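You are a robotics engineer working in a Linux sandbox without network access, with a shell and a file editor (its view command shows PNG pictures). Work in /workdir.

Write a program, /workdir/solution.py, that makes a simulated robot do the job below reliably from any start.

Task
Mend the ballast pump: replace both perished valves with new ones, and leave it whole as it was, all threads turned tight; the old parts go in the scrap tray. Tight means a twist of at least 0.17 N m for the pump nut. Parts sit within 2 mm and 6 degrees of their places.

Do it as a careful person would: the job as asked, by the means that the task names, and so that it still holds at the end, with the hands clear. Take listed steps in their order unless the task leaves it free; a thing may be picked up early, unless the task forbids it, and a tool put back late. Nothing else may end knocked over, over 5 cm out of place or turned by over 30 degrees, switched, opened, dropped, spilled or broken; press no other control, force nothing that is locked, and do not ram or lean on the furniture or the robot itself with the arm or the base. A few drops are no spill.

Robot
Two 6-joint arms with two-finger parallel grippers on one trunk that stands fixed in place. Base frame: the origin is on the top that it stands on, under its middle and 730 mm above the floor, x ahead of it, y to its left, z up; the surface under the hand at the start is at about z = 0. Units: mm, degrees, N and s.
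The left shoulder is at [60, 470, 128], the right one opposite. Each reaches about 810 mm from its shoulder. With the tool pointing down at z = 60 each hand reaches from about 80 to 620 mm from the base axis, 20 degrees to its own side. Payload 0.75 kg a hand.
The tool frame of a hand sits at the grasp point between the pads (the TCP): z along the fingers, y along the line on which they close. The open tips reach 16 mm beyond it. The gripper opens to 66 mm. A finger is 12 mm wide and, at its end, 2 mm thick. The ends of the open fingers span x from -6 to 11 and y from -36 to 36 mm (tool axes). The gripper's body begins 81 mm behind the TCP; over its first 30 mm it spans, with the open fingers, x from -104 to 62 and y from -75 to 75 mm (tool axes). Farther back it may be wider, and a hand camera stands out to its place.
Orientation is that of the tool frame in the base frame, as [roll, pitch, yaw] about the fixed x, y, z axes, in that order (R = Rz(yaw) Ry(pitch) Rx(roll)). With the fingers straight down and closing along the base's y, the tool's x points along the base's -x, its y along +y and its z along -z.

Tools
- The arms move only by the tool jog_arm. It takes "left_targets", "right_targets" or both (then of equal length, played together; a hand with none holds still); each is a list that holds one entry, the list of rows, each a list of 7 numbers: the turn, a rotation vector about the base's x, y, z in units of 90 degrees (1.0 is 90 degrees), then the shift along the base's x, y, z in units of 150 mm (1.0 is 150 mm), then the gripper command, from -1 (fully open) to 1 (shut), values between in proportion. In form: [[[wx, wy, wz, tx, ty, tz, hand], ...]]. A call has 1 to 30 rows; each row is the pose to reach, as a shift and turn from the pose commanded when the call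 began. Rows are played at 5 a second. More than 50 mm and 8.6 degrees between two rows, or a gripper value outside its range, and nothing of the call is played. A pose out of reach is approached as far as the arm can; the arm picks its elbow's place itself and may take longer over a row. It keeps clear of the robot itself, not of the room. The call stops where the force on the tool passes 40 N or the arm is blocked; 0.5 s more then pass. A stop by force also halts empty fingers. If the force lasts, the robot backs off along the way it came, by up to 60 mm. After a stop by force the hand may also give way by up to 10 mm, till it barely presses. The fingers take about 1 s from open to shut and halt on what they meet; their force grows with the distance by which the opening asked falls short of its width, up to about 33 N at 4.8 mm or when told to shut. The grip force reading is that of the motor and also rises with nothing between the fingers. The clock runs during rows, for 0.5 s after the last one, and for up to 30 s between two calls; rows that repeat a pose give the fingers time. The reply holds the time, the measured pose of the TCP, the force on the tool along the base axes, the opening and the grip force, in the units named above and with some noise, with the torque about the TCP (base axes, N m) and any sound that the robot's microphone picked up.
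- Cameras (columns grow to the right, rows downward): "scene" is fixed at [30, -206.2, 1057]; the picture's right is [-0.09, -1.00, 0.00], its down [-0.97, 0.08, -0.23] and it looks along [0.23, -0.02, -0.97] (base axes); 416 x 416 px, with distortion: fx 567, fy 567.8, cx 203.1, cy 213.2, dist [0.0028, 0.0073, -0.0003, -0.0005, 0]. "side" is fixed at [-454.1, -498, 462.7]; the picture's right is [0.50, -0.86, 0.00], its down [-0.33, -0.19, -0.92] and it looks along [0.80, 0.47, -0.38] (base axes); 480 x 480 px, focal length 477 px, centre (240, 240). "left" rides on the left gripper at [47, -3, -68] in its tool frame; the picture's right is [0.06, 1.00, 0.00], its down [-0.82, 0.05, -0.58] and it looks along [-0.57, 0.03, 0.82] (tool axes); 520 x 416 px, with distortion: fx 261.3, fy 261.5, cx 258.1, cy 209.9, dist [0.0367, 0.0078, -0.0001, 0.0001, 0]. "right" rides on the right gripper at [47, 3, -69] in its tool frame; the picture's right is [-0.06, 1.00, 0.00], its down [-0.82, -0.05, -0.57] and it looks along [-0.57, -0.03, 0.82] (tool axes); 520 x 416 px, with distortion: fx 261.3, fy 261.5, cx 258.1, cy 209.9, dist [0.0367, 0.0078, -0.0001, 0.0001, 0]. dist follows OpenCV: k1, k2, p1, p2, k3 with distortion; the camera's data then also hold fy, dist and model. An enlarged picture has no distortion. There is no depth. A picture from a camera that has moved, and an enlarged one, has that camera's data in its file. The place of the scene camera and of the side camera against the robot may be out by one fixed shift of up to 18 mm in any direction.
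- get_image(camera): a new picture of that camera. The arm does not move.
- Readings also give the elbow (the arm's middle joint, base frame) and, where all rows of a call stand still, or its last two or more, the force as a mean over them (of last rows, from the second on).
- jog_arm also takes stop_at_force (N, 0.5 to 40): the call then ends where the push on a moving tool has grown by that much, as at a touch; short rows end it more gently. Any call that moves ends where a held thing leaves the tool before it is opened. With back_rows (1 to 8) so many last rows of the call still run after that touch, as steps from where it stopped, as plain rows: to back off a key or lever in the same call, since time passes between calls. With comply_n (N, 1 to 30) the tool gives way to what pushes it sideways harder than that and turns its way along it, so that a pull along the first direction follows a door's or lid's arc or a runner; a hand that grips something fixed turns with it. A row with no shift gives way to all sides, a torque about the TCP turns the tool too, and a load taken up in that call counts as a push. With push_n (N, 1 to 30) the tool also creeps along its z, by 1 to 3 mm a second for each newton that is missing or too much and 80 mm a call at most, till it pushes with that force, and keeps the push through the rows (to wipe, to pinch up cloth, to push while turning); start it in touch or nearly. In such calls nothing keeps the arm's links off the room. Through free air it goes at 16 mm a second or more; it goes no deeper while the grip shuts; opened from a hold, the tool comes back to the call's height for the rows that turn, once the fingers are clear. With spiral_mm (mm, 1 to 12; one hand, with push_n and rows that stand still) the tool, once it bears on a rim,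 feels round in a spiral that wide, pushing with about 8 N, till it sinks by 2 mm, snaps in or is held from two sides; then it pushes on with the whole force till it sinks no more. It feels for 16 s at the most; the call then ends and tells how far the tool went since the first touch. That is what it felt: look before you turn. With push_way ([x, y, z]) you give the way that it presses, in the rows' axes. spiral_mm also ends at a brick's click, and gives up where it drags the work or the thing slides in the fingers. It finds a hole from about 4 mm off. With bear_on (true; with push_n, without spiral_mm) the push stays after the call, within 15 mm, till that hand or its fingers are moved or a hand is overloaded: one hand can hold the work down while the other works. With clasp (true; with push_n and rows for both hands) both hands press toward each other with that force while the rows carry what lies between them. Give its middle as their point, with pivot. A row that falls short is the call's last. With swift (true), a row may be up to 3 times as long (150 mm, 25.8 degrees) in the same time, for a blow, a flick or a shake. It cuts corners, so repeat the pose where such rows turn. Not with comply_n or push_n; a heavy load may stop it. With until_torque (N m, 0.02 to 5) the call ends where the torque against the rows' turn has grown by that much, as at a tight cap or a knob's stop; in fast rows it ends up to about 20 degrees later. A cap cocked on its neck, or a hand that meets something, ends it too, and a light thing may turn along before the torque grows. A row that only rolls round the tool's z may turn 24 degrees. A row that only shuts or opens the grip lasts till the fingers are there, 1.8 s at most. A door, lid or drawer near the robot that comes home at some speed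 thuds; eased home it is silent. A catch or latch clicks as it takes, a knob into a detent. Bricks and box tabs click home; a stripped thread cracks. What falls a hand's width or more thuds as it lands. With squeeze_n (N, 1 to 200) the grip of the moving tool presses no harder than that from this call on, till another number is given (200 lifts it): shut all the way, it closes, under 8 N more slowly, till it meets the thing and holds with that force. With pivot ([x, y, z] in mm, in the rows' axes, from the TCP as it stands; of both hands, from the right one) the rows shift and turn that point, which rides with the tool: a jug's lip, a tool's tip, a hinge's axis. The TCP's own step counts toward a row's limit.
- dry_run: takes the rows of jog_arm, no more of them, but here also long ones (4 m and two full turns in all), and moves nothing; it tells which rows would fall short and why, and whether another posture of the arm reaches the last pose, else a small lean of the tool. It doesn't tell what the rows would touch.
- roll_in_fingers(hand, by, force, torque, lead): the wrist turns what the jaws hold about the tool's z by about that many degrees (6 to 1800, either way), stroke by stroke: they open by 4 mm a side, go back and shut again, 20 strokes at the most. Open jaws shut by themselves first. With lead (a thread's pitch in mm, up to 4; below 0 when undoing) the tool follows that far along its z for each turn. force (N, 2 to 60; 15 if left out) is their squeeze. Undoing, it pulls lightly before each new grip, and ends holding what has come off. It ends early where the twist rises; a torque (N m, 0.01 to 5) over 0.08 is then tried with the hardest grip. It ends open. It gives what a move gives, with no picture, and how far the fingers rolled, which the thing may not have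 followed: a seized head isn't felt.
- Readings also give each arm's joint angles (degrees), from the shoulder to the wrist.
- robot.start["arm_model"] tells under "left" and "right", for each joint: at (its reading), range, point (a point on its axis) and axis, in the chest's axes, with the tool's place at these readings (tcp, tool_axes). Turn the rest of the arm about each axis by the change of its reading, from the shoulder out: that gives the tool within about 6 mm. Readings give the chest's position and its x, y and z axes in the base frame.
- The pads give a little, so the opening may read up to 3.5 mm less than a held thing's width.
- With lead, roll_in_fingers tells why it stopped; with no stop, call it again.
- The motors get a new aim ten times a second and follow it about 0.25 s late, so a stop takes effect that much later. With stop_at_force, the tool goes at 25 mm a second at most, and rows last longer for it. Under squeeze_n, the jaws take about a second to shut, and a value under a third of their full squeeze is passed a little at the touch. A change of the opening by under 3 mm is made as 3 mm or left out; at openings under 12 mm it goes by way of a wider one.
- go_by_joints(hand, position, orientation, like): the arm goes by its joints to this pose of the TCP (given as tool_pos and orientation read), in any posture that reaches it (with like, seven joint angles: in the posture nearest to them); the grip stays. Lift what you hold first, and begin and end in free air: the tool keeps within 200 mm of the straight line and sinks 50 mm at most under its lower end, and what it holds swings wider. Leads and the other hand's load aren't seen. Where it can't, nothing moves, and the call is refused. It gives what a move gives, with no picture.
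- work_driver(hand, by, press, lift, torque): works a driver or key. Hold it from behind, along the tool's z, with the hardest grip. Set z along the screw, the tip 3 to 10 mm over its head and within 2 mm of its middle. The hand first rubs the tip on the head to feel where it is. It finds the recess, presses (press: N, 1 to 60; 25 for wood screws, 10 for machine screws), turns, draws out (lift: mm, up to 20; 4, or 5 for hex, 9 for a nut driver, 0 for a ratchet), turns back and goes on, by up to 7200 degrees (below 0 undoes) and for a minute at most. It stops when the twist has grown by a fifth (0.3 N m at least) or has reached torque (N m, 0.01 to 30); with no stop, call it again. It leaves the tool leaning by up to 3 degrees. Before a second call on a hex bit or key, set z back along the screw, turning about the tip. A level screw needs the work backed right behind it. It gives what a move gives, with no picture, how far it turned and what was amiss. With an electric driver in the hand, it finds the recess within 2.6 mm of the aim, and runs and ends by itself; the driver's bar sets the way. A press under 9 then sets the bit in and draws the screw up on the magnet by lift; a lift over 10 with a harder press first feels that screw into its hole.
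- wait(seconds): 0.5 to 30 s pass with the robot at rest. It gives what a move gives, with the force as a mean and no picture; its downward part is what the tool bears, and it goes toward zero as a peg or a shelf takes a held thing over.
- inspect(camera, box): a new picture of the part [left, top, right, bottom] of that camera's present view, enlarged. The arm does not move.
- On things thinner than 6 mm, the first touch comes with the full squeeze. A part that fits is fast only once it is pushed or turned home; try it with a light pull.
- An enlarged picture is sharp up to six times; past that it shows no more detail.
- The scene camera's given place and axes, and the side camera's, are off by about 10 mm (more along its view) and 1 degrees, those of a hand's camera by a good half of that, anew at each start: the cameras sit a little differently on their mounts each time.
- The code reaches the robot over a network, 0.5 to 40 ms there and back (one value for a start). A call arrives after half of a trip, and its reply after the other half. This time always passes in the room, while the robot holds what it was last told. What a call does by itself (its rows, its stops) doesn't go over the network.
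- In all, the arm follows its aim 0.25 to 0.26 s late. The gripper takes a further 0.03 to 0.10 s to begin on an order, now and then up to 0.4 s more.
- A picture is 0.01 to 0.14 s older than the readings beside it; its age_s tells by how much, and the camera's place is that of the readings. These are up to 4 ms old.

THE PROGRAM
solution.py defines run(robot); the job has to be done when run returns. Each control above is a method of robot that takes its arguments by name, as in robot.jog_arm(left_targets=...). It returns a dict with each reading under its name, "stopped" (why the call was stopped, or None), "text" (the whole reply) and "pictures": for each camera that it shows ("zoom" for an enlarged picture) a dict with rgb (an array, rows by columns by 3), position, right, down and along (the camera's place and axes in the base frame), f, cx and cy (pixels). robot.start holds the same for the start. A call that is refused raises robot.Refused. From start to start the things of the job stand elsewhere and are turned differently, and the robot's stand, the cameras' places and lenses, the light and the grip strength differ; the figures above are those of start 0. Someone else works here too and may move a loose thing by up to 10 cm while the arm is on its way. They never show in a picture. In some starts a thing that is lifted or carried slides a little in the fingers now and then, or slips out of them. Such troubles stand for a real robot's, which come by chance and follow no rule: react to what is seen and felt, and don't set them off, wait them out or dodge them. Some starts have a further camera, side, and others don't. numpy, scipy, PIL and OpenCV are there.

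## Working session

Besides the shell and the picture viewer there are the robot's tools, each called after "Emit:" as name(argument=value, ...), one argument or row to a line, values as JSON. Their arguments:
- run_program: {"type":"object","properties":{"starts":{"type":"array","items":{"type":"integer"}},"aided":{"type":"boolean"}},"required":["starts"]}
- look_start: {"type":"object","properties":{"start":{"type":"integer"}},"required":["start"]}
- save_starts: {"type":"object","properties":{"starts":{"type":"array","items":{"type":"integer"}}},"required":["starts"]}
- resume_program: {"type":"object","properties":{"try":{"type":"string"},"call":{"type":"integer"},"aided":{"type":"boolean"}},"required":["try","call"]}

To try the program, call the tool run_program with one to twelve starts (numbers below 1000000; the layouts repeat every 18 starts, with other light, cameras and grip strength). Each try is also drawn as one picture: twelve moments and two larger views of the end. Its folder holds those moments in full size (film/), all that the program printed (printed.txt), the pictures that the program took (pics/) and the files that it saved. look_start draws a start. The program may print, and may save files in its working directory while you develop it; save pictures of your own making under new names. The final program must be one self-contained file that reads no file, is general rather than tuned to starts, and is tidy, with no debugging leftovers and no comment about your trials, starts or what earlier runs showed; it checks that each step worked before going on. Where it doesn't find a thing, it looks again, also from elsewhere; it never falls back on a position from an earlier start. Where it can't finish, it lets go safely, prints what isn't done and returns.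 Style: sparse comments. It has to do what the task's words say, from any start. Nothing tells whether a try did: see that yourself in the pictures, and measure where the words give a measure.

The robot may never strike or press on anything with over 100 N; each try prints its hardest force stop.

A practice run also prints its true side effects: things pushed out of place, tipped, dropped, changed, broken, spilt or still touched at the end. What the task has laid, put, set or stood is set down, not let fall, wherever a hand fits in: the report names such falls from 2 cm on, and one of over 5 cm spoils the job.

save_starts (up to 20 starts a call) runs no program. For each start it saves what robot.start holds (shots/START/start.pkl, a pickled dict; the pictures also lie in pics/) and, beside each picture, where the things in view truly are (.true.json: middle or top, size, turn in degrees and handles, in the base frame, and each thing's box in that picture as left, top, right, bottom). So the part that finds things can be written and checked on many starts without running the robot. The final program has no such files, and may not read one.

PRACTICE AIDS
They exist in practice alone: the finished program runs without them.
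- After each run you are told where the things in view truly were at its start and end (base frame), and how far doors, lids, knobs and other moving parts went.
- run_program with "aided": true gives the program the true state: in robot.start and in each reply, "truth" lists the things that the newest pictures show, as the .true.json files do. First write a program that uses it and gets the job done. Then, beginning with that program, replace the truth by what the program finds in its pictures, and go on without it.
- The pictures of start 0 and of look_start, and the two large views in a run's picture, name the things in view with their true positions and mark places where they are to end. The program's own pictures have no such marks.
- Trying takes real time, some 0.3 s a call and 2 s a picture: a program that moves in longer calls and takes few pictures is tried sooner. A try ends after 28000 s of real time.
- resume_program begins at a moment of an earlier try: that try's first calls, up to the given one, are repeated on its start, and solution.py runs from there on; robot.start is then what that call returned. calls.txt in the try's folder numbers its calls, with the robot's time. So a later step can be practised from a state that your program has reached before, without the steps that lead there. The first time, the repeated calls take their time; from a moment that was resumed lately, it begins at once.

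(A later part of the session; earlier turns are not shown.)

Emit:
run_program(
  starts=[13,90,91,92,93,95,96,98,99,101,104,106],
  aided=true,
)

```text
start 13: the program ran to its end; ended at 2459 s after 1732 calls; force stops 1, the hardest at 48 N; side effects: pump nut on the floor; picture: runs/028_start13/film.png
truly, at the start (base frame, mm): new valve middle [217.0, -302.0, 12.0], turned -103.0 degrees; new valve middle [200.0, -173.0, 12.0], turned 131.0 degrees; valve plate middle [320.0, -100.0, 52.0], turned -90.0 degrees; pump head middle [312.0, -100.0, 70.0], turned -90.0 degrees; clamp bar middle [320.0, -100.0, 86.0], turned -90.0 degrees; pump nut middle [320.0, -55.0, 96.0], turned -90.0 degrees; pump nut middle [320.0, -145.0, 96.0], turned -90.0 degrees; scrap tray top [299.0, -272.0, 4.0], turned 73.0 degrees; large gear middle [340.0, 446.0, 38.0], turned -90.0 degrees; large gear middle [340.0, 524.0, 38.0], turned -90.0 degrees; gear holder middle [340.0, 485.0, 10.0], turned -90.0 degrees; scrap tray middle [299.0, -272.0, 11.0], turned -107.0 degrees; bar rest middle [460.0, 310.0, 7.0], turned -90.0 degrees; bearing bar middle [460.0, 290.0, 17.0], turned -90.0 degrees; bronze bush middle [235.0, 350.0, 8.0], turned -90.0 degrees; leaflet middle [639.0, 320.0, 133.0], turned -90.0 degrees
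truly, at the end (base frame, mm): new valve middle [320.0, -117.0, 50.0], turned -91.0 degrees; new valve middle [320.0, -83.0, 50.0], turned 100.0 degrees; valve plate middle [320.0, -100.0, 52.0], turned -90.0 degrees; pump head middle [312.0, -99.0, 70.0], turned -90.0 degrees; clamp bar middle [320.0, -99.0, 86.0], turned -90.0 degrees; pump nut middle [-958.0, -271.0, -718.0], turned 11.0 degrees; pump nut middle [320.0, -145.0, 96.0], turned 104.0 degrees; perished valve middle [298.0, -257.0, 16.0], turned 88.0 degrees; perished valve middle [293.0, -290.0, 16.0], turned -120.0 degrees; scrap tray top [299.0, -272.0, 4.0], turned 73.0 degrees; large gear middle [340.0, 446.0, 38.0], turned -90.0 degrees; large gear middle [340.0, 524.0, 38.0], turned -90.0 degrees; gear holder middle [340.0, 485.0, 10.0], turned -90.0 degrees; leaflet middle [583.0, -167.0, 133.0], turned -87.0 degrees; drive joint middle [375.0, 95.0, 15.0], turned -90.0 degrees; drive joint middle [430.0, 95.0, 15.0], turned -90.0 degrees
Mishap: the arm was stopped: stopped in row 15 (right hand): the held thing left the tool; the commanded pose is now the measured one
Mishap: the valve plate is not in the hand
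Mishap: the open fingers met something
Mishap: the nut is not in the hand
Mishap: the nut is not found
Mishap: the nut is not found
Mishap: the nut is not found
Mishap: the nut is not found
Mishap: the nut is not found
Mishap: the nut is not found
Mishap: the nut is not found
END step 14 Trouble: it went wrong too often

start 90: the program ran to its end; ended at 1315 s after 892 calls; force stops 0; side effects: none; picture: runs/028_start90/film.png
truly, at the start (base frame, mm): new valve middle [365.0, -50.0, 12.0], turned 24.0 degrees; new valve middle [139.0, -50.0, 12.0], turned 115.0 degrees; valve plate middle [270.0, -100.0, 52.0], turned -90.0 degrees; pump head middle [261.0, -100.0, 70.0], turned -90.0 degrees; clamp bar middle [270.0, -100.0, 86.0], turned -90.0 degrees; pump nut middle [270.0, -55.0, 96.0], turned -90.0 degrees; pump nut middle [270.0, -145.0, 96.0], turned -90.0 degrees; scrap tray top [76.0, -256.0, 4.0], turned 119.0 degrees; large gear middle [290.0, 446.0, 38.0], turned -90.0 degrees; large gear middle [290.0, 524.0, 38.0], turned -90.0 degrees; gear holder middle [290.0, 485.0, 10.0], turned -90.0 degrees; leaflet middle [563.0, -264.0, 133.0], turned -102.0 degrees; leaflet middle [589.0, 320.0, 133.0], turned -90.0 degrees; bar rest middle [410.0, 310.0, 7.0], turned -90.0 degrees; bearing bar middle [410.0, 290.0, 17.0], turned -90.0 degrees; beacon mast middle [322.0, -607.0, 31.0], turned -90.0 degrees
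truly, at the end (base frame, mm): new valve middle [270.0, -117.0, 50.0], turned 91.0 degrees; new valve middle [270.0, -83.0, 50.0], turned 91.0 degrees; valve plate middle [270.0, -100.0, 52.0], turned -90.0 degrees; pump head middle [261.0, -100.0, 70.0], turned -90.0 degrees; clamp bar middle [270.0, -100.0, 85.0], turned -90.0 degrees; pump nut middle [270.0, -55.0, 96.0], turned 113.0 degrees; pump nut middle [270.0, -145.0, 96.0], turned 85.0 degrees; perished valve middle [67.0, -241.0, 16.0], turned -60.0 degrees; perished valve middle [86.0, -274.0, 16.0], turned -61.0 degrees; scrap tray top [76.0, -256.0, 4.0], turned 119.0 degrees; large gear middle [290.0, 446.0, 38.0], turned -90.0 degrees; large gear middle [290.0, 524.0, 38.0], turned -90.0 degrees; gear holder middle [290.0, 485.0, 10.0], turned -90.0 degrees; leaflet middle [589.0, 320.0, 133.0], turned -90.0 degrees; drive joint middle [325.0, 95.0, 15.0], turned -90.0 degrees; gearbox nut middle [257.0, 95.0, 7.0], turned -90.0 degrees
Mishap: a pose is out of reach
END ok

start 91: the program ran to its end; ended at 1368 s after 914 calls; force stops 0; side effects: none; picture: runs/028_start91/film.png
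truly, at the start (base frame, mm): new valve middle [330.0, -65.0, 12.0], turned 74.0 degrees; new valve middle [228.0, -6.0, 12.0], turned 23.0 degrees; valve plate middle [220.0, -100.0, 52.0], turned -90.0 degrees; pump head middle [212.0, -100.0, 70.0], turned -90.0 degrees; clamp bar middle [220.0, -100.0, 86.0], turned -90.0 degrees; pump nut middle [220.0, -55.0, 96.0], turned -90.0 degrees; pump nut middle [220.0, -145.0, 96.0], turned -90.0 degrees; scrap tray top [234.0, -320.0, 4.0], turned 149.0 degrees; leaflet middle [539.0, 320.0, 133.0], turned -90.0 degrees; scrap tray middle [234.0, -320.0, 11.0], turned -31.0 degrees; large gear middle [240.0, 446.0, 38.0], turned -90.0 degrees; large gear middle [240.0, 524.0, 38.0], turned -90.0 degrees; gear holder middle [240.0, 485.0, 10.0], turned -90.0 degrees; bearing bar middle [360.0, 290.0, 17.0], turned -90.0 degrees; bar rest middle [360.0, 310.0, 7.0], turned -90.0 degrees; beacon mast middle [272.0, -607.0, 31.0], turned -90.0 degrees
truly, at the end (base frame, mm): new valve middle [220.0, -83.0, 50.0], turned 90.0 degrees; valve plate middle [220.0, -100.0, 52.0], turned -90.0 degrees; pump head middle [211.0, -100.0, 70.0], turned -90.0 degrees; clamp bar middle [219.0, -100.0, 85.0], turned -90.0 degrees; pump nut middle [220.0, -55.0, 96.0], turned 33.0 degrees; pump nut middle [220.0, -145.0, 96.0], turned 58.0 degrees; perished valve middle [251.0, -329.0, 16.0], turned 149.0 degrees; perished valve middle [217.0, -310.0, 16.0], turned 149.0 degrees; scrap tray top [234.0, -319.0, 4.0], turned 149.0 degrees; leaflet middle [539.0, 320.0, 133.0], turned -90.0 degrees; drive joint middle [275.0, 95.0, 15.0], turned -90.0 degrees; gearbox nut middle [207.0, 95.0, 7.0], turned -90.0 degrees; gearbox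 nut middle [145.0, 95.0, 7.0], turned -90.0 degrees; drive joint middle [330.0, 95.0, 15.0], turned -90.0 degrees; large gear middle [240.0, 446.0, 38.0], turned -90.0 degrees; large gear middle [240.0, 524.0, 38.0], turned -90.0 degrees
END ok

start 92: the program ran to its end; ended at 1621 s after 1089 calls; force stops 0; side effects: none; picture: runs/028_start92/film.png
truly, at the start (base frame, mm): new valve middle [312.0, -7.0, 12.0], turned -90.0 degrees; new valve middle [298.0, 33.0, 12.0], turned -105.0 degrees; valve plate middle [320.0, -100.0, 52.0], turned -90.0 degrees; pump head middle [311.0, -100.0, 70.0], turned -90.0 degrees; clamp bar middle [320.0, -100.0, 86.0], turned -90.0 degrees; pump nut middle [320.0, -55.0, 96.0], turned -90.0 degrees; pump nut middle [320.0, -145.0, 96.0], turned -90.0 degrees; scrap tray top [284.0, -240.0, 4.0], turned -21.0 degrees; large gear middle [340.0, 446.0, 38.0], turned -90.0 degrees; leaflet middle [555.0, -276.0, 133.0], turned -80.0 degrees; large gear middle [340.0, 524.0, 38.0], turned -90.0 degrees; gear holder middle [340.0, 485.0, 10.0], turned -90.0 degrees; scrap tray middle [284.0, -240.0, 11.0], turned 159.0 degrees; bar rest middle [460.0, 310.0, 7.0], turned -90.0 degrees; bearing bar middle [460.0, 290.0, 17.0], turned -90.0 degrees; bronze bush middle [235.0, 350.0, 8.0], turned -90.0 degrees
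truly, at the end (base frame, mm): new valve middle [320.0, -83.0, 50.0], turned -89.0 degrees; valve plate middle [320.0, -100.0, 52.0], turned -90.0 degrees; pump head middle [311.0, -100.0, 70.0], turned -90.0 degrees; clamp bar middle [320.0, -100.0, 85.0], turned -90.0 degrees; pump nut middle [320.0, -55.0, 96.0], turned 131.0 degrees; pump nut middle [320.0, -145.0, 96.0], turned 71.0 degrees; perished valve middle [266.0, -232.0, 16.0], turned -30.0 degrees; perished valve middle [302.0, -246.0, 16.0], turned 180.0 degrees; scrap tray top [284.0, -240.0, 4.0], turned -21.0 degrees; large gear middle [340.0, 446.0, 38.0], turned -90.0 degrees; large gear middle [340.0, 524.0, 38.0], turned -90.0 degrees; gear holder middle [340.0, 485.0, 10.0], turned -90.0 degrees; drive joint middle [375.0, 95.0, 15.0], turned -90.0 degrees; gearbox nut middle [307.0, 95.0, 7.0], turned -90.0 degrees; bar rest middle [460.0, 310.0, 7.0], turned -90.0 degrees; bearing bar middle [460.0, 290.0, 17.0], turned -90.0 degrees
Mishap: the clamp bar does not sit right
Mishap: the clamp bar does not sit right
Mishap: the fingers missed the clamp bar
Mishap: the fingers missed the clamp bar
END ok

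start 93: the program ran to its end; ended at 1324 s after 873 calls; force stops 0; side effects: none; picture: runs/028_start93/film.png
truly, at the start (base frame, mm): new valve middle [314.0, 11.0, 12.0], turned 38.0 degrees; new valve middle [20.0, -153.0, 12.0], turned 155.0 degrees; valve plate middle [220.0, -100.0, 52.0], turned -90.0 degrees; pump head middle [212.0, -100.0, 70.0], turned -90.0 degrees; clamp bar middle [220.0, -100.0, 86.0], turned -90.0 degrees; pump nut middle [220.0, -55.0, 96.0], turned -90.0 degrees; pump nut middle [220.0, -145.0, 96.0], turned -90.0 degrees; scrap tray top [286.0, -325.0, 4.0], turned 106.0 degrees; leaflet middle [539.0, 320.0, 133.0], turned -90.0 degrees; scrap tray middle [286.0, -325.0, 11.0], turned -74.0 degrees; large gear middle [240.0, 446.0, 38.0], turned -90.0 degrees; large gear middle [240.0, 524.0, 38.0], turned -90.0 degrees; gear holder middle [240.0, 485.0, 10.0], turned -90.0 degrees; bearing bar middle [360.0, 290.0, 17.0], turned -90.0 degrees; bar rest middle [360.0, 310.0, 7.0], turned -90.0 degrees; beacon mast middle [272.0, -607.0, 31.0], turned -90.0 degrees
truly, at the end (base frame, mm): new valve middle [220.0, -83.0, 50.0], turned -90.0 degrees; valve plate middle [220.0, -100.0, 52.0], turned -90.0 degrees; pump head middle [212.0, -99.0, 70.0], turned -90.0 degrees; clamp bar middle [220.0, -99.0, 85.0], turned -90.0 degrees; pump nut middle [220.0, -55.0, 96.0], turned 130.0 degrees; pump nut middle [220.0, -145.0, 96.0], turned 25.0 degrees; perished valve middle [292.0, -344.0, 16.0], turned -91.0 degrees; perished valve middle [281.0, -304.0, 16.0], turned -91.0 degrees; scrap tray top [286.0, -325.0, 4.0], turned 106.0 degrees; leaflet middle [539.0, 320.0, 133.0], turned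 -90.0 degrees; drive joint middle [275.0, 95.0, 15.0], turned -90.0 degrees; gearbox nut middle [207.0, 95.0, 7.0], turned -90.0 degrees; large gear middle [240.0, 446.0, 38.0], turned -90.0 degrees; gearbox nut middle [145.0, 95.0, 7.0], turned -90.0 degrees; large gear middle [240.0, 524.0, 38.0], turned -90.0 degrees; drive joint middle [330.0, 95.0, 15.0], turned -90.0 degrees
END ok

start 95: the program ran to its end; ended at 1526 s after 1032 calls; force stops 0; side effects: none; picture: runs/028_start95/film.png
truly, at the start (base frame, mm): new valve middle [252.0, 28.0, 12.0], turned 114.0 degrees; new valve middle [184.0, -264.0, 12.0], turned 17.0 degrees; valve plate middle [220.0, -100.0, 52.0], turned -90.0 degrees; pump head middle [212.0, -100.0, 70.0], turned -90.0 degrees; clamp bar middle [220.0, -100.0, 86.0], turned -90.0 degrees; pump nut middle [220.0, -55.0, 96.0], turned -90.0 degrees; pump nut middle [220.0, -145.0, 96.0], turned -90.0 degrees; scrap tray top [300.0, -314.0, 4.0], turned -142.0 degrees; large gear middle [240.0, 446.0, 38.0], turned -90.0 degrees; large gear middle [240.0, 524.0, 38.0], turned -90.0 degrees; gear holder middle [240.0, 485.0, 10.0], turned -90.0 degrees; bearing bar middle [360.0, 290.0, 17.0], turned -90.0 degrees; bar rest middle [360.0, 310.0, 7.0], turned -90.0 degrees; scrap tray middle [300.0, -314.0, 11.0], turned 38.0 degrees; leaflet middle [539.0, 320.0, 133.0], turned -90.0 degrees; bronze bush middle [135.0, 350.0, 8.0], turned -90.0 degrees
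truly, at the end (base frame, mm): valve plate middle [220.0, -99.0, 52.0], turned -90.0 degrees; pump head middle [211.0, -100.0, 70.0], turned -90.0 degrees; clamp bar middle [221.0, -100.0, 85.0], turned -90.0 degrees; pump nut middle [220.0, -55.0, 96.0], turned 57.0 degrees; pump nut middle [220.0, -145.0, 96.0], turned 12.0 degrees; perished valve middle [318.0, -301.0, 16.0], turned 0.0 degrees; perished valve middle [285.0, -325.0, 16.0], turned -150.0 degrees; scrap tray top [300.0, -313.0, 4.0], turned -142.0 degrees; drive joint middle [275.0, 95.0, 15.0], turned -90.0 degrees; gearbox nut middle [207.0, 95.0, 7.0], turned -90.0 degrees; gearbox nut middle [145.0, 95.0, 7.0], turned -90.0 degrees; drive joint middle [330.0, 95.0, 15.0], turned -90.0 degrees; large gear middle [240.0, 446.0, 38.0], turned -90.0 degrees; large gear middle [240.0, 524.0, 38.0], turned -90.0 degrees; gear holder middle [240.0, 485.0, 10.0], turned -90.0 degrees; leaflet middle [492.0, -213.0, 133.0], turned -88.0 degrees
Mishap: the nut is not seen in the hand
Mishap: the nut is not seen in the hand
END ok

start 96: the program ran to its end; ended at 2450 s after 1761 calls; force stops 1, the hardest at 56 N; side effects: none; picture: runs/028_start96/film.png
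truly, at the start (base frame, mm): new valve middle [234.0, 8.0, 12.0], turned -130.0 degrees; new valve middle [171.0, -154.0, 12.0], turned -55.0 degrees; valve plate middle [270.0, -100.0, 52.0], turned -90.0 degrees; pump head middle [262.0, -100.0, 70.0], turned -90.0 degrees; clamp bar middle [270.0, -100.0, 86.0], turned -90.0 degrees; pump nut middle [270.0, -55.0, 96.0], turned -90.0 degrees; pump nut middle [270.0, -145.0, 96.0], turned -90.0 degrees; scrap tray top [215.0, -248.0, 4.0], turned 112.0 degrees; large gear middle [290.0, 446.0, 38.0], turned -90.0 degrees; large gear middle [290.0, 524.0, 38.0], turned -90.0 degrees; gear holder middle [290.0, 485.0, 10.0], turned -90.0 degrees; scrap tray middle [215.0, -248.0, 11.0], turned -68.0 degrees; bearing bar middle [410.0, 290.0, 17.0], turned -90.0 degrees; bar rest middle [410.0, 310.0, 7.0], turned -90.0 degrees; bronze bush middle [185.0, 295.0, 8.0], turned -90.0 degrees; leaflet middle [574.0, -219.0, 133.0], turned -99.0 degrees
truly, at the end (base frame, mm): new valve middle [270.0, -117.0, 50.0], turned -89.0 degrees; new valve middle [270.0, -83.0, 50.0], turned -90.0 degrees; valve plate middle [270.0, -99.0, 52.0], turned -90.0 degrees; pump head middle [261.0, -100.0, 70.0], turned -90.0 degrees; clamp bar middle [270.0, -99.0, 85.0], turned -90.0 degrees; pump nut middle [270.0, -55.0, 96.0], turned 39.0 degrees; pump nut middle [270.0, -145.0, 96.0], turned 35.0 degrees; perished valve middle [221.0, -267.0, 16.0], turned -90.0 degrees; perished valve middle [209.0, -232.0, 16.0], turned -60.0 degrees; scrap tray top [216.0, -248.0, 4.0], turned 112.0 degrees; large gear middle [290.0, 446.0, 38.0], turned -90.0 degrees; large gear middle [290.0, 524.0, 38.0], turned -90.0 degrees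; drive joint middle [325.0, 95.0, 15.0], turned -90.0 degrees; gearbox nut middle [257.0, 95.0, 7.0], turned -90.0 degrees; gear holder middle [290.0, 485.0, 10.0], turned -90.0 degrees; gearbox nut middle [195.0, 95.0, 7.0], turned -90.0 degrees
Mishap: the arm was stopped: stopped in row 7 (right hand): the held thing left the tool; the commanded pose is now the measured one
Mishap: the fingers missed the nut
Mishap: the open fingers met something
END ok

start 98: the program ran to its end; ended at 1427 s after 990 calls; force stops 0; side effects: none; picture: runs/028_start98/film.png
truly, at the start (base frame, mm): new valve middle [144.0, -72.0, 12.0], turned 166.0 degrees; new valve middle [102.0, -138.0, 12.0], turned 94.0 degrees; valve plate middle [220.0, -100.0, 52.0], turned -90.0 degrees; pump head middle [212.0, -100.0, 70.0], turned -90.0 degrees; clamp bar middle [220.0, -100.0, 86.0], turned -90.0 degrees; pump nut middle [220.0, -55.0, 96.0], turned -90.0 degrees; pump nut middle [220.0, -145.0, 96.0], turned -90.0 degrees; scrap tray top [275.0, -347.0, 4.0], turned 165.0 degrees; beacon mast middle [272.0, -607.0, 31.0], turned -90.0 degrees; leaflet middle [539.0, 320.0, 133.0], turned -90.0 degrees; snorkel mast middle [272.0, -645.0, 34.0], turned -90.0 degrees; large gear middle [240.0, 446.0, 38.0], turned -90.0 degrees; large gear middle [240.0, 524.0, 38.0], turned -90.0 degrees; scrap tray middle [275.0, -347.0, 11.0], turned -15.0 degrees; gear holder middle [240.0, 485.0, 10.0], turned -90.0 degrees; periscope middle [272.0, -683.0, 45.0], turned -90.0 degrees
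truly, at the end (base frame, mm): new valve middle [220.0, -83.0, 50.0], turned -90.0 degrees; new valve middle [220.0, -117.0, 50.0], turned 89.0 degrees; valve plate middle [220.0, -99.0, 52.0], turned -90.0 degrees; pump head middle [211.0, -99.0, 70.0], turned -90.0 degrees; clamp bar middle [220.0, -99.0, 85.0], turned -90.0 degrees; pump nut middle [220.0, -55.0, 96.0], turned 112.0 degrees; pump nut middle [220.0, -145.0, 96.0], turned -40.0 degrees; perished valve middle [295.0, -352.0, 16.0], turned -1.0 degrees; perished valve middle [255.0, -341.0, 16.0], turned 179.0 degrees; scrap tray top [275.0, -347.0, 4.0], turned 165.0 degrees; leaflet middle [539.0, 320.0, 133.0], turned -90.0 degrees; drive joint middle [275.0, 95.0, 15.0], turned -90.0 degrees; gearbox nut middle [207.0, 95.0, 7.0], turned -90.0 degrees; gearbox nut middle [145.0, 95.0, 7.0], turned -90.0 degrees; drive joint middle [330.0, 95.0, 15.0], turned -90.0 degrees; large gear middle [240.0, 446.0, 38.0], turned -90.0 degrees
END ok

start 99: the program ran to its end; ended at 1405 s after 955 calls; force stops 0; side effects: none; picture: runs/028_start99/film.png
truly, at the start (base frame, mm): new valve middle [192.0, -11.0, 12.0], turned -16.0 degrees; new valve middle [209.0, -135.0, 12.0], turned 152.0 degrees; valve plate middle [270.0, -150.0, 52.0], turned -90.0 degrees; pump head middle [262.0, -150.0, 70.0], turned -90.0 degrees; clamp bar middle [270.0, -150.0, 86.0], turned -90.0 degrees; pump nut middle [270.0, -105.0, 96.0], turned -90.0 degrees; pump nut middle [270.0, -195.0, 96.0], turned -90.0 degrees; scrap tray top [117.0, -156.0, 4.0], turned 99.0 degrees; large gear middle [290.0, 474.0, 38.0], turned -90.0 degrees; large gear middle [290.0, 396.0, 38.0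], turned -90.0 degrees; gear holder middle [290.0, 435.0, 10.0], turned -90.0 degrees; leaflet middle [476.0, -247.0, 133.0], turned -101.0 degrees; bronze bush middle [185.0, 300.0, 8.0], turned -90.0 degrees; scrap tray middle [117.0, -156.0, 11.0], turned -81.0 degrees; bar rest middle [410.0, 260.0, 7.0], turned -90.0 degrees; bearing bar middle [410.0, 240.0, 17.0], turned -90.0 degrees
truly, at the end (base frame, mm): new valve middle [270.0, -167.0, 50.0], turned 90.0 degrees; new valve middle [270.0, -133.0, 50.0], turned -90.0 degrees; valve plate middle [270.0, -150.0, 52.0], turned -90.0 degrees; pump head middle [261.0, -150.0, 70.0], turned -90.0 degrees; clamp bar middle [270.0, -150.0, 85.0], turned -90.0 degrees; pump nut middle [270.0, -105.0, 96.0], turned 41.0 degrees; pump nut middle [270.0, -195.0, 96.0], turned 69.0 degrees; perished valve middle [114.0, -135.0, 16.0], turned -61.0 degrees; perished valve middle [119.0, -175.0, 16.0], turned -91.0 degrees; scrap tray top [117.0, -155.0, 4.0], turned 99.0 degrees; drive joint middle [325.0, 45.0, 15.0], turned -90.0 degrees; gearbox nut middle [257.0, 45.0, 7.0], turned -90.0 degrees; large gear middle [290.0, 474.0, 38.0], turned -90.0 degrees; scrap tray middle [117.0, -155.0, 11.0], turned -81.0 degrees; leaflet middle [476.0, -247.0, 133.0], turned -101.0 degrees; gearbox nut middle [195.0, 45.0, 7.0], turned -90.0 degrees
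END ok

start 101: the program ran to its end; ended at 1360 s after 924 calls; force stops 0; side effects: none; picture: runs/028_start101/film.png
truly, at the start (base frame, mm): new valve middle [131.0, -236.0, 12.0], turned 31.0 degrees; new valve middle [-10.0, -136.0, 12.0], turned -104.0 degrees; valve plate middle [220.0, -100.0, 52.0], turned -90.0 degrees; pump head middle [212.0, -100.0, 70.0], turned -90.0 degrees; clamp bar middle [220.0, -100.0, 86.0], turned -90.0 degrees; pump nut middle [220.0, -55.0, 96.0], turned -90.0 degrees; pump nut middle [220.0, -145.0, 96.0], turned -90.0 degrees; scrap tray top [238.0, -293.0, 4.0], turned 97.0 degrees; large gear middle [240.0, 446.0, 38.0], turned -90.0 degrees; large gear middle [240.0, 524.0, 38.0], turned -90.0 degrees; gear holder middle [240.0, 485.0, 10.0], turned -90.0 degrees; scrap tray middle [238.0, -293.0, 11.0], turned -83.0 degrees; leaflet middle [477.0, -181.0, 133.0], turned -87.0 degrees; bearing bar middle [360.0, 290.0, 17.0], turned -90.0 degrees; bar rest middle [360.0, 310.0, 7.0], turned -90.0 degrees; leaflet middle [539.0, 320.0, 133.0], turned -90.0 degrees
truly, at the end (base frame, mm): new valve middle [220.0, -83.0, 50.0], turned 91.0 degrees; new valve middle [220.0, -117.0, 50.0], turned -91.0 degrees; valve plate middle [220.0, -99.0, 52.0], turned -90.0 degrees; pump head middle [211.0, -100.0, 70.0], turned -90.0 degrees; clamp bar middle [219.0, -100.0, 85.0], turned -90.0 degrees; pump nut middle [220.0, -55.0, 96.0], turned 59.0 degrees; pump nut middle [220.0, -145.0, 96.0], turned 39.0 degrees; perished valve middle [241.0, -312.0, 16.0], turned -90.0 degrees; perished valve middle [236.0, -275.0, 16.0], turned -90.0 degrees; scrap tray top [238.0, -293.0,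 4.0], turned 97.0 degrees; drive joint middle [275.0, 95.0, 15.0], turned -90.0 degrees; gearbox nut middle [207.0, 95.0, 7.0], turned -90.0 degrees; large gear middle [240.0, 446.0, 38.0], turned -90.0 degrees; large gear middle [240.0, 524.0, 38.0], turned -90.0 degrees; gearbox nut middle [145.0, 95.0, 7.0], turned -90.0 degrees; drive joint middle [330.0, 95.0, 15.0], turned -90.0 degrees
END ok

start 104: the program ran to its end; ended at 1587 s after 1073 calls; force stops 0; side effects: none; picture: runs/028_start104/film.png
truly, at the start (base frame, mm): new valve middle [150.0, -49.0, 12.0], turned -178.0 degrees; new valve middle [322.0, -277.0, 12.0], turned -178.0 degrees; valve plate middle [220.0, -100.0, 52.0], turned -90.0 degrees; pump head middle [212.0, -100.0, 70.0], turned -90.0 degrees; clamp bar middle [220.0, -100.0, 86.0], turned -90.0 degrees; pump nut middle [220.0, -55.0, 96.0], turned -90.0 degrees; pump nut middle [220.0, -145.0, 96.0], turned -90.0 degrees; scrap tray top [240.0, -296.0, 4.0], turned 79.0 degrees; leaflet middle [467.0, -282.0, 133.0], turned -87.0 degrees; large gear middle [240.0, 446.0, 38.0], turned -90.0 degrees; large gear middle [240.0, 524.0, 38.0], turned -90.0 degrees; gear holder middle [240.0, 485.0, 10.0], turned -90.0 degrees; beacon mast middle [272.0, -607.0, 31.0], turned -90.0 degrees; bearing bar middle [360.0, 290.0, 17.0], turned -90.0 degrees; bar rest middle [360.0, 310.0, 7.0], turned -90.0 degrees; snorkel mast middle [272.0, -645.0, 34.0], turned -90.0 degrees
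truly, at the end (base frame, mm): new valve middle [220.0, -83.0, 50.0], turned -89.0 degrees; new valve middle [220.0, -117.0, 50.0], turned 90.0 degrees; valve plate middle [220.0, -100.0, 52.0], turned -90.0 degrees; pump head middle [211.0, -100.0, 70.0], turned -90.0 degrees; clamp bar middle [220.0, -99.0, 85.0], turned -90.0 degrees; pump nut middle [220.0, -55.0, 96.0], turned -33.0 degrees; pump nut middle [220.0, -145.0, 96.0], turned 38.0 degrees; perished valve middle [236.0, -316.0, 16.0], turned -89.0 degrees; perished valve middle [242.0, -277.0, 16.0], turned -74.0 degrees; scrap tray top [240.0, -296.0, 4.0], turned 79.0 degrees; drive joint middle [275.0, 95.0, 15.0], turned -90.0 degrees; gearbox nut middle [207.0, 95.0, 7.0], turned -90.0 degrees; gearbox nut middle [145.0, 95.0, 7.0], turned -90.0 degrees; large gear middle [240.0, 446.0, 38.0], turned -90.0 degrees; drive joint middle [330.0, 95.0, 15.0], turned -90.0 degrees; large gear middle [240.0, 524.0, 38.0], turned -90.0 degrees
Mishap: the arm was stopped: stopped in row 4 (right hand): the held thing left the tool; the commanded pose is now the measured one
END ok

start 106: the program ran to its end; ended at 1476 s after 1019 calls; force stops 0; side effects: none; picture: runs/028_start106/film.png
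truly, at the start (base frame, mm): new valve middle [259.0, -83.0, 12.0], turned 80.0 degrees; new valve middle [159.0, -220.0, 12.0], turned -63.0 degrees; valve plate middle [320.0, -150.0, 52.0], turned -90.0 degrees; pump head middle [312.0, -150.0, 70.0], turned -90.0 degrees; clamp bar middle [320.0, -150.0, 86.0], turned -90.0 degrees; pump nut middle [320.0, -105.0, 96.0], turned -90.0 degrees; pump nut middle [320.0, -195.0, 96.0], turned -90.0 degrees; scrap tray top [375.0, -371.0, 4.0], turned 57.0 degrees; large gear middle [340.0, 474.0, 38.0], turned -90.0 degrees; large gear middle [340.0, 396.0, 38.0], turned -90.0 degrees; gear holder middle [340.0, 435.0, 10.0], turned -90.0 degrees; scrap tray middle [375.0, -371.0, 11.0], turned -123.0 degrees; bronze bush middle [235.0, 300.0, 8.0], turned -90.0 degrees; beacon mast middle [372.0, -657.0, 31.0], turned -90.0 degrees; bronze bush middle [235.0, 245.0, 8.0], turned -90.0 degrees; snorkel mast middle [372.0, -695.0, 34.0], turned -90.0 degrees
truly, at the end (base frame, mm): new valve middle [320.0, -167.0, 50.0], turned 91.0 degrees; new valve middle [320.0, -133.0, 50.0], turned -89.0 degrees; valve plate middle [320.0, -149.0, 52.0], turned -90.0 degrees; pump head middle [311.0, -150.0, 70.0], turned -90.0 degrees; clamp bar middle [320.0, -150.0, 85.0], turned -90.0 degrees; pump nut middle [320.0, -105.0, 96.0], turned 51.0 degrees; pump nut middle [320.0, -195.0, 96.0], turned 71.0 degrees; perished valve middle [366.0, -389.0, 16.0], turned -119.0 degrees; perished valve middle [386.0, -356.0, 16.0], turned -119.0 degrees; scrap tray top [375.0, -371.0, 4.0], turned 57.0 degrees; drive joint middle [375.0, 45.0, 15.0], turned -90.0 degrees; gearbox nut middle [307.0, 45.0, 7.0], turned -90.0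 degrees; large gear middle [340.0, 474.0, 38.0], turned -90.0 degrees; gearbox nut middle [245.0, 45.0, 7.0], turned -90.0 degrees; large gear middle [340.0, 396.0, 38.0], turned -90.0 degrees; drive joint middle [430.0, 45.0, 15.0], turned -90.0 degrees
END ok
```

```bash
cd /workdir; python3 dev/stats.py 028 | cut -c1-220 | grep -v "not found" | awk '!/EXAM/ || n[$1]++<3 || !/None/' | head -90
```

```text
028_start101 END ok | tries 8:1 9:1 10:1 11:1 12:1 13:1 14:1 0.33/18 0.34/12 | bills 6 Fz 17.0
028_start104 END ok | tries 8:1 9:1 10:1 11:0 11:1 12:1 13:1 14:1 0.34/42 0.33/14 | bills 4 Fz 19.7
      [6] moved scrap tray upright bench [249.5 -303.7 0.0] t[0.0 -0.0] y-101
      [9] moved new valve upright bench [89.8 -84.3 0.0] t[0.0 0.0] y-2.9 Fal
      [11] #555 l; the commanded pose is now the measured one
      [11] the arm was stopped: stopped in row 4 (right hand): the held thing left the tool; the commanded pose is now the measured one
      [11] EXAM #566 pump head near [121 -169 0] -> ('upright', 'bench', '[120.2 -172.0 11.0] t[0.0 0.0] y7.2') [([102.0, -169.0, 11.0], -82.0, 0)] cpu 12
      [13] EXAM #685 nut near [107 -270 0] -> ('upright', 'bench', '[106.2 -269.0 6.7] t[0.0 0.0] y-162.0') [([284.0, 29.0, 7.0], 9.0, 0), ([98.0, -266.0, 7.0], 103.0, 0)] cpu 9
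      [13] moved nut upright bench [106.2 -269.0 0.0] t[0.0 -0.0] y-162.0 Fals
      [13] EXAM #729 nut near [107 -270 0] -> ('upright', 'bench', '[105.5 -269.9 6.7] t[0.0 0.0] y-164.5') [([284.0, 29.0, 7.0], 9.0, 0), ([98.0, -266.0, 7.0], 103.0, 0)] cpu 8
      [13] moved nut upright bench [105.5 -269.9 0.0] t[0.0 -0.0] y-164.5 Fals
028_start106 END ok | tries 8:1 9:1 10:1 11:1 12:2 13:1 14:1 0.34/15 0.33/29 | bills 7 Fz 20.4
      [3] SLID clamp bar #236 [0.2 -0.1 5.0 -0.0 -0.8 0.1] [-0.0 -0.1 5.0]
      [8] moved new valve upright bench [326.7 -40.6 0.0] t[0.0 0.0] y2.3 Fal
028_start13 END step 14 Trouble: it went wrong too often | tries 8:1 9:1 10:1 11:1 12:1 13:1 14:3 | bills 6 Fz 19.6
      [4] #269 l; the commanded pose is now the measured one
      [4] the arm was stopped: stopped in row 15 (right hand): the held thing left the tool; the commanded pose is now the measured one
      [4] EXAM #279 pump head near [205 -29 0] -> ('upright', 'bench', '[237.6 -48.3 11.0] t[0.0 0.0] y-20.6') [([233.0, -50.0, 11.0], -111.0, 0)] cpu 11
      [5] SLID valve plate #339 [0.1 -0.0 5.6 0.1 -0.2 0.1] [0.1 -0.0 5.6]
      [9] moved new valve upright bench [139.2 -151.6 0.0] t[0.0 0.0] y-8.3 F
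      [10] SLID valve plate #581 [0.0 -0.0 4.8 0.0 0.3 0.1] [0.1 -0.0 4.8]
      [10] #590 l; the commanded pose is now the measured one
      [10] the valve plate is not in the hand
      [10] EXAM #618 valve plate near [318 -95 0] -> ('upright', 'pump', '[317.9 -94.8 51.3] t[-0.3 -0.2] y0.5') [([320.0, -100.0, 52.0], -90.0, 0)] cpu 15
      [13] SLID nut #726 [-0.2 -0.1 2.8 0.0 0.4 0.0] [-0.1 -0.1 2.8]
      [13] #895 ); the commanded pose is now the measured one
      [13] the open fingers met something
      [13] EXAM #911 nut near [318 -139 92] -> ('upright', 'pump', '[318.0 -139.4 101.9] t[-0.1 -0.0] y0.6') [([144.0, -259.0, 7.0], 100.0, 0), ([320.0, -145.0, 101.0], -23.0, 0)] cpu 10
      [14] SLID nut #1244 [4.4 -0.0 0.5 0.0 -0.1 0.0] [4.4 -0.0 0.4]
      [14] the nut is not in the hand
      [14] !! heard: thud, thud
      [14] EXAM #1339 nut near [316 -54 0] -> None [([-958.0, -271.0, -718.0], 11.0, 90), ([320.0, -145.0, 96.0], 104.0, 0)] cpu 2
      [14] EXAM #1367 nut near [317 -50 90] -> None [([-958.0, -271.0, -718.0], 11.0, 90), ([320.0, -145.0, 96.0], 104.0, 0)] cpu 2
      [14] !! right hand out of reach, approached as far as the arm can: row 1 (row 1: joint 5 at its
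      [14] EXAM #1396 nut near [316 -54 0] -> None [([-958.0, -271.0, -718.0], 11.0, 90), ([320.0, -145.0, 96.0], 104.0, 0)] cpu 2
028_start90 END ok | tries 8:1 9:1 10:1 11:1 12:1 13:1 14:1 0.33/16 0.34/24 | bills 5 Fz 16.2
      [3] a pose is out of reach
      [3] EXAM #207 clamp bar near [273 -95 80] -> ('upright', 'pump', '[272.8 -95.0 85.0] t[-0.1 -0.0] y0.8') [([270.0, -100.0, 86.0], -90.0, 0)] cpu 5
      [8] SLID new valve #396 [-0.0 0.3 -4.3 -0.0 0.9 0.0] [0.4 0.3 -4.4]
028_start91 END ok | tries 8:1 9:1 10:1 11:1 12:1 13:1 14:1 0.36/32 0.32/14 | bills 5 Fz 16.9
      [10] moved valve plate upright bench [357.0 -250.2 0.0] t[0.0 0.0] y-33.
028_start92 END ok | tries 8:1 9:1 10:1 11:1 12:1 12:1 12:1 12:1 12:1 13:1 14:1 0.33/12 0.32/7 | bills 4 Fz 18.3
      [12] the clamp bar does not sit right
      [12] EXAM #596 clamp bar near [309 -97 81] -> ('upright', 'bench', '[312.6 -97.2 85.5] t[4.1 -1.6] y1.7') [([320.0, -100.0, 86.0], -90.0, 0)] cpu 6
      [12] the clamp bar does not sit right
      [12] EXAM #673 clamp bar near [309 -98 83] -> ('upright', 'pump', '[309.2 -98.0 94.1] t[0.2 -0.1] y0.2') [([320.0, -99.0, 86.0], -90.0, 0)] cpu 6
      [12] the fingers missed the clamp bar
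      [12] EXAM #696 clamp bar near [309 -97 88] -> ('upright', 'pump', '[308.5 -96.6 92.9] t[-0.2 -0.0] y0.3') [([320.0, -99.0, 86.0], -90.0, 0)] cpu 6
      [12] the fingers missed the clamp bar
      [12] EXAM #719 clamp bar near [308 -96 88] -> ('upright', 'bench', '[312.5 -96.4 85.2] t[7.7 -1.9] y2.2') [([320.0, -99.0, 86.0], -90.0, 0)] cpu 6
028_start93 END ok | tries 8:1 9:1 10:1 11:1 12:1 13:1 14:1 0.33/13 0.36/19 | bills 5 Fz 21.4
028_start95 END ok | tries 8:1 9:1 10:1 11:1 12:1 13:1 14:0 14:0 14:1 0.33/10 0.33/13 | bills 6 Fz 20.6
      [14] the nut is not seen in the hand
      [14] the nut is not seen in the hand
      [14] EXAM #856 nut near [108 -163 0] -> ('upright', 'bench', '[107.2 -162.2 6.7] t[0.0 0.0] y-137.4') [([106.0, -165.0, 7.0], 126.0, 0), ([220.0, -145.0, 96.0], 33.0, 0)] cpu 8
028_start96 END ok | tries 8:1 9:1 10:1 11:1 12:2 13:1 14:1 0.33/16 0.32/8 | bills 6 Fz 19.2
      [4] #264 l; the commanded pose is now the measured one
      [4] the arm was stopped: stopped in row 7 (right hand): the held thing left the tool; the commanded pose is now the measured one
      [4] EXAM #274 pump head near [278 -107 0] -> ('upright', 'pump', '[279.0 -103.8 69.3] t[-0.2 -0.1] y-0.5') [([261.0, -100.0, 70.0], -90.0, 0)] cpu 14
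      [10] moved valve plate upright bench [400.6 -16.1 0.0] t[0.0 0.0] y2.5 F
      [14] moved nut upright bench [95.2 -122.4 0.0] t[0.0 -0.0] y-165.6 False
      [14] the fingers missed the nut
      [14] EXAM #1274 nut near [279 -59 95] -> ('upright', 'pump', '[279.0 -59.3 101.2] t[-0.2 -0.1] y-1.0') [([270.0, -55.0, 101.0], -54.0, 0), ([270.0, -145.0, 96.0], 63.0, 0)] cpu 7
      [14] #1513 ); the commanded pose is now the measured one
      [14] the open fingers met something
      [14] EXAM #1528 nut near [279 -59 90] -> ('upright', 'pump', '[279.0 -58.7 100.3] t[-0.3 0.1] y-0.9') [([270.0, -55.0, 99.0], -116.0, 0), ([270.0, -145.0, 96.0], 63.0, 0)] cpu 8
028_start98 END ok | tries 8:1 9:1 10:1 11:1 12:2 13:2 14:1 0.32/15 0.32/26 | bills 6 Fz 17.8
      [3] SLID clamp bar #239 [-0.2 0.0 3.0 -0.0 -0.2 0.2] [-0.3 0.0 3.0]
028_start99 END ok | tries 8:2 9:1 10:1 11:1 12:1 13:1 14:1 0.35/20 0.35/16 | bills 6 Fz 17.0
      [11] moved pump head upright bench [150.8 -331.6 0.0] t[0.0 0.0] y29.3 F
```

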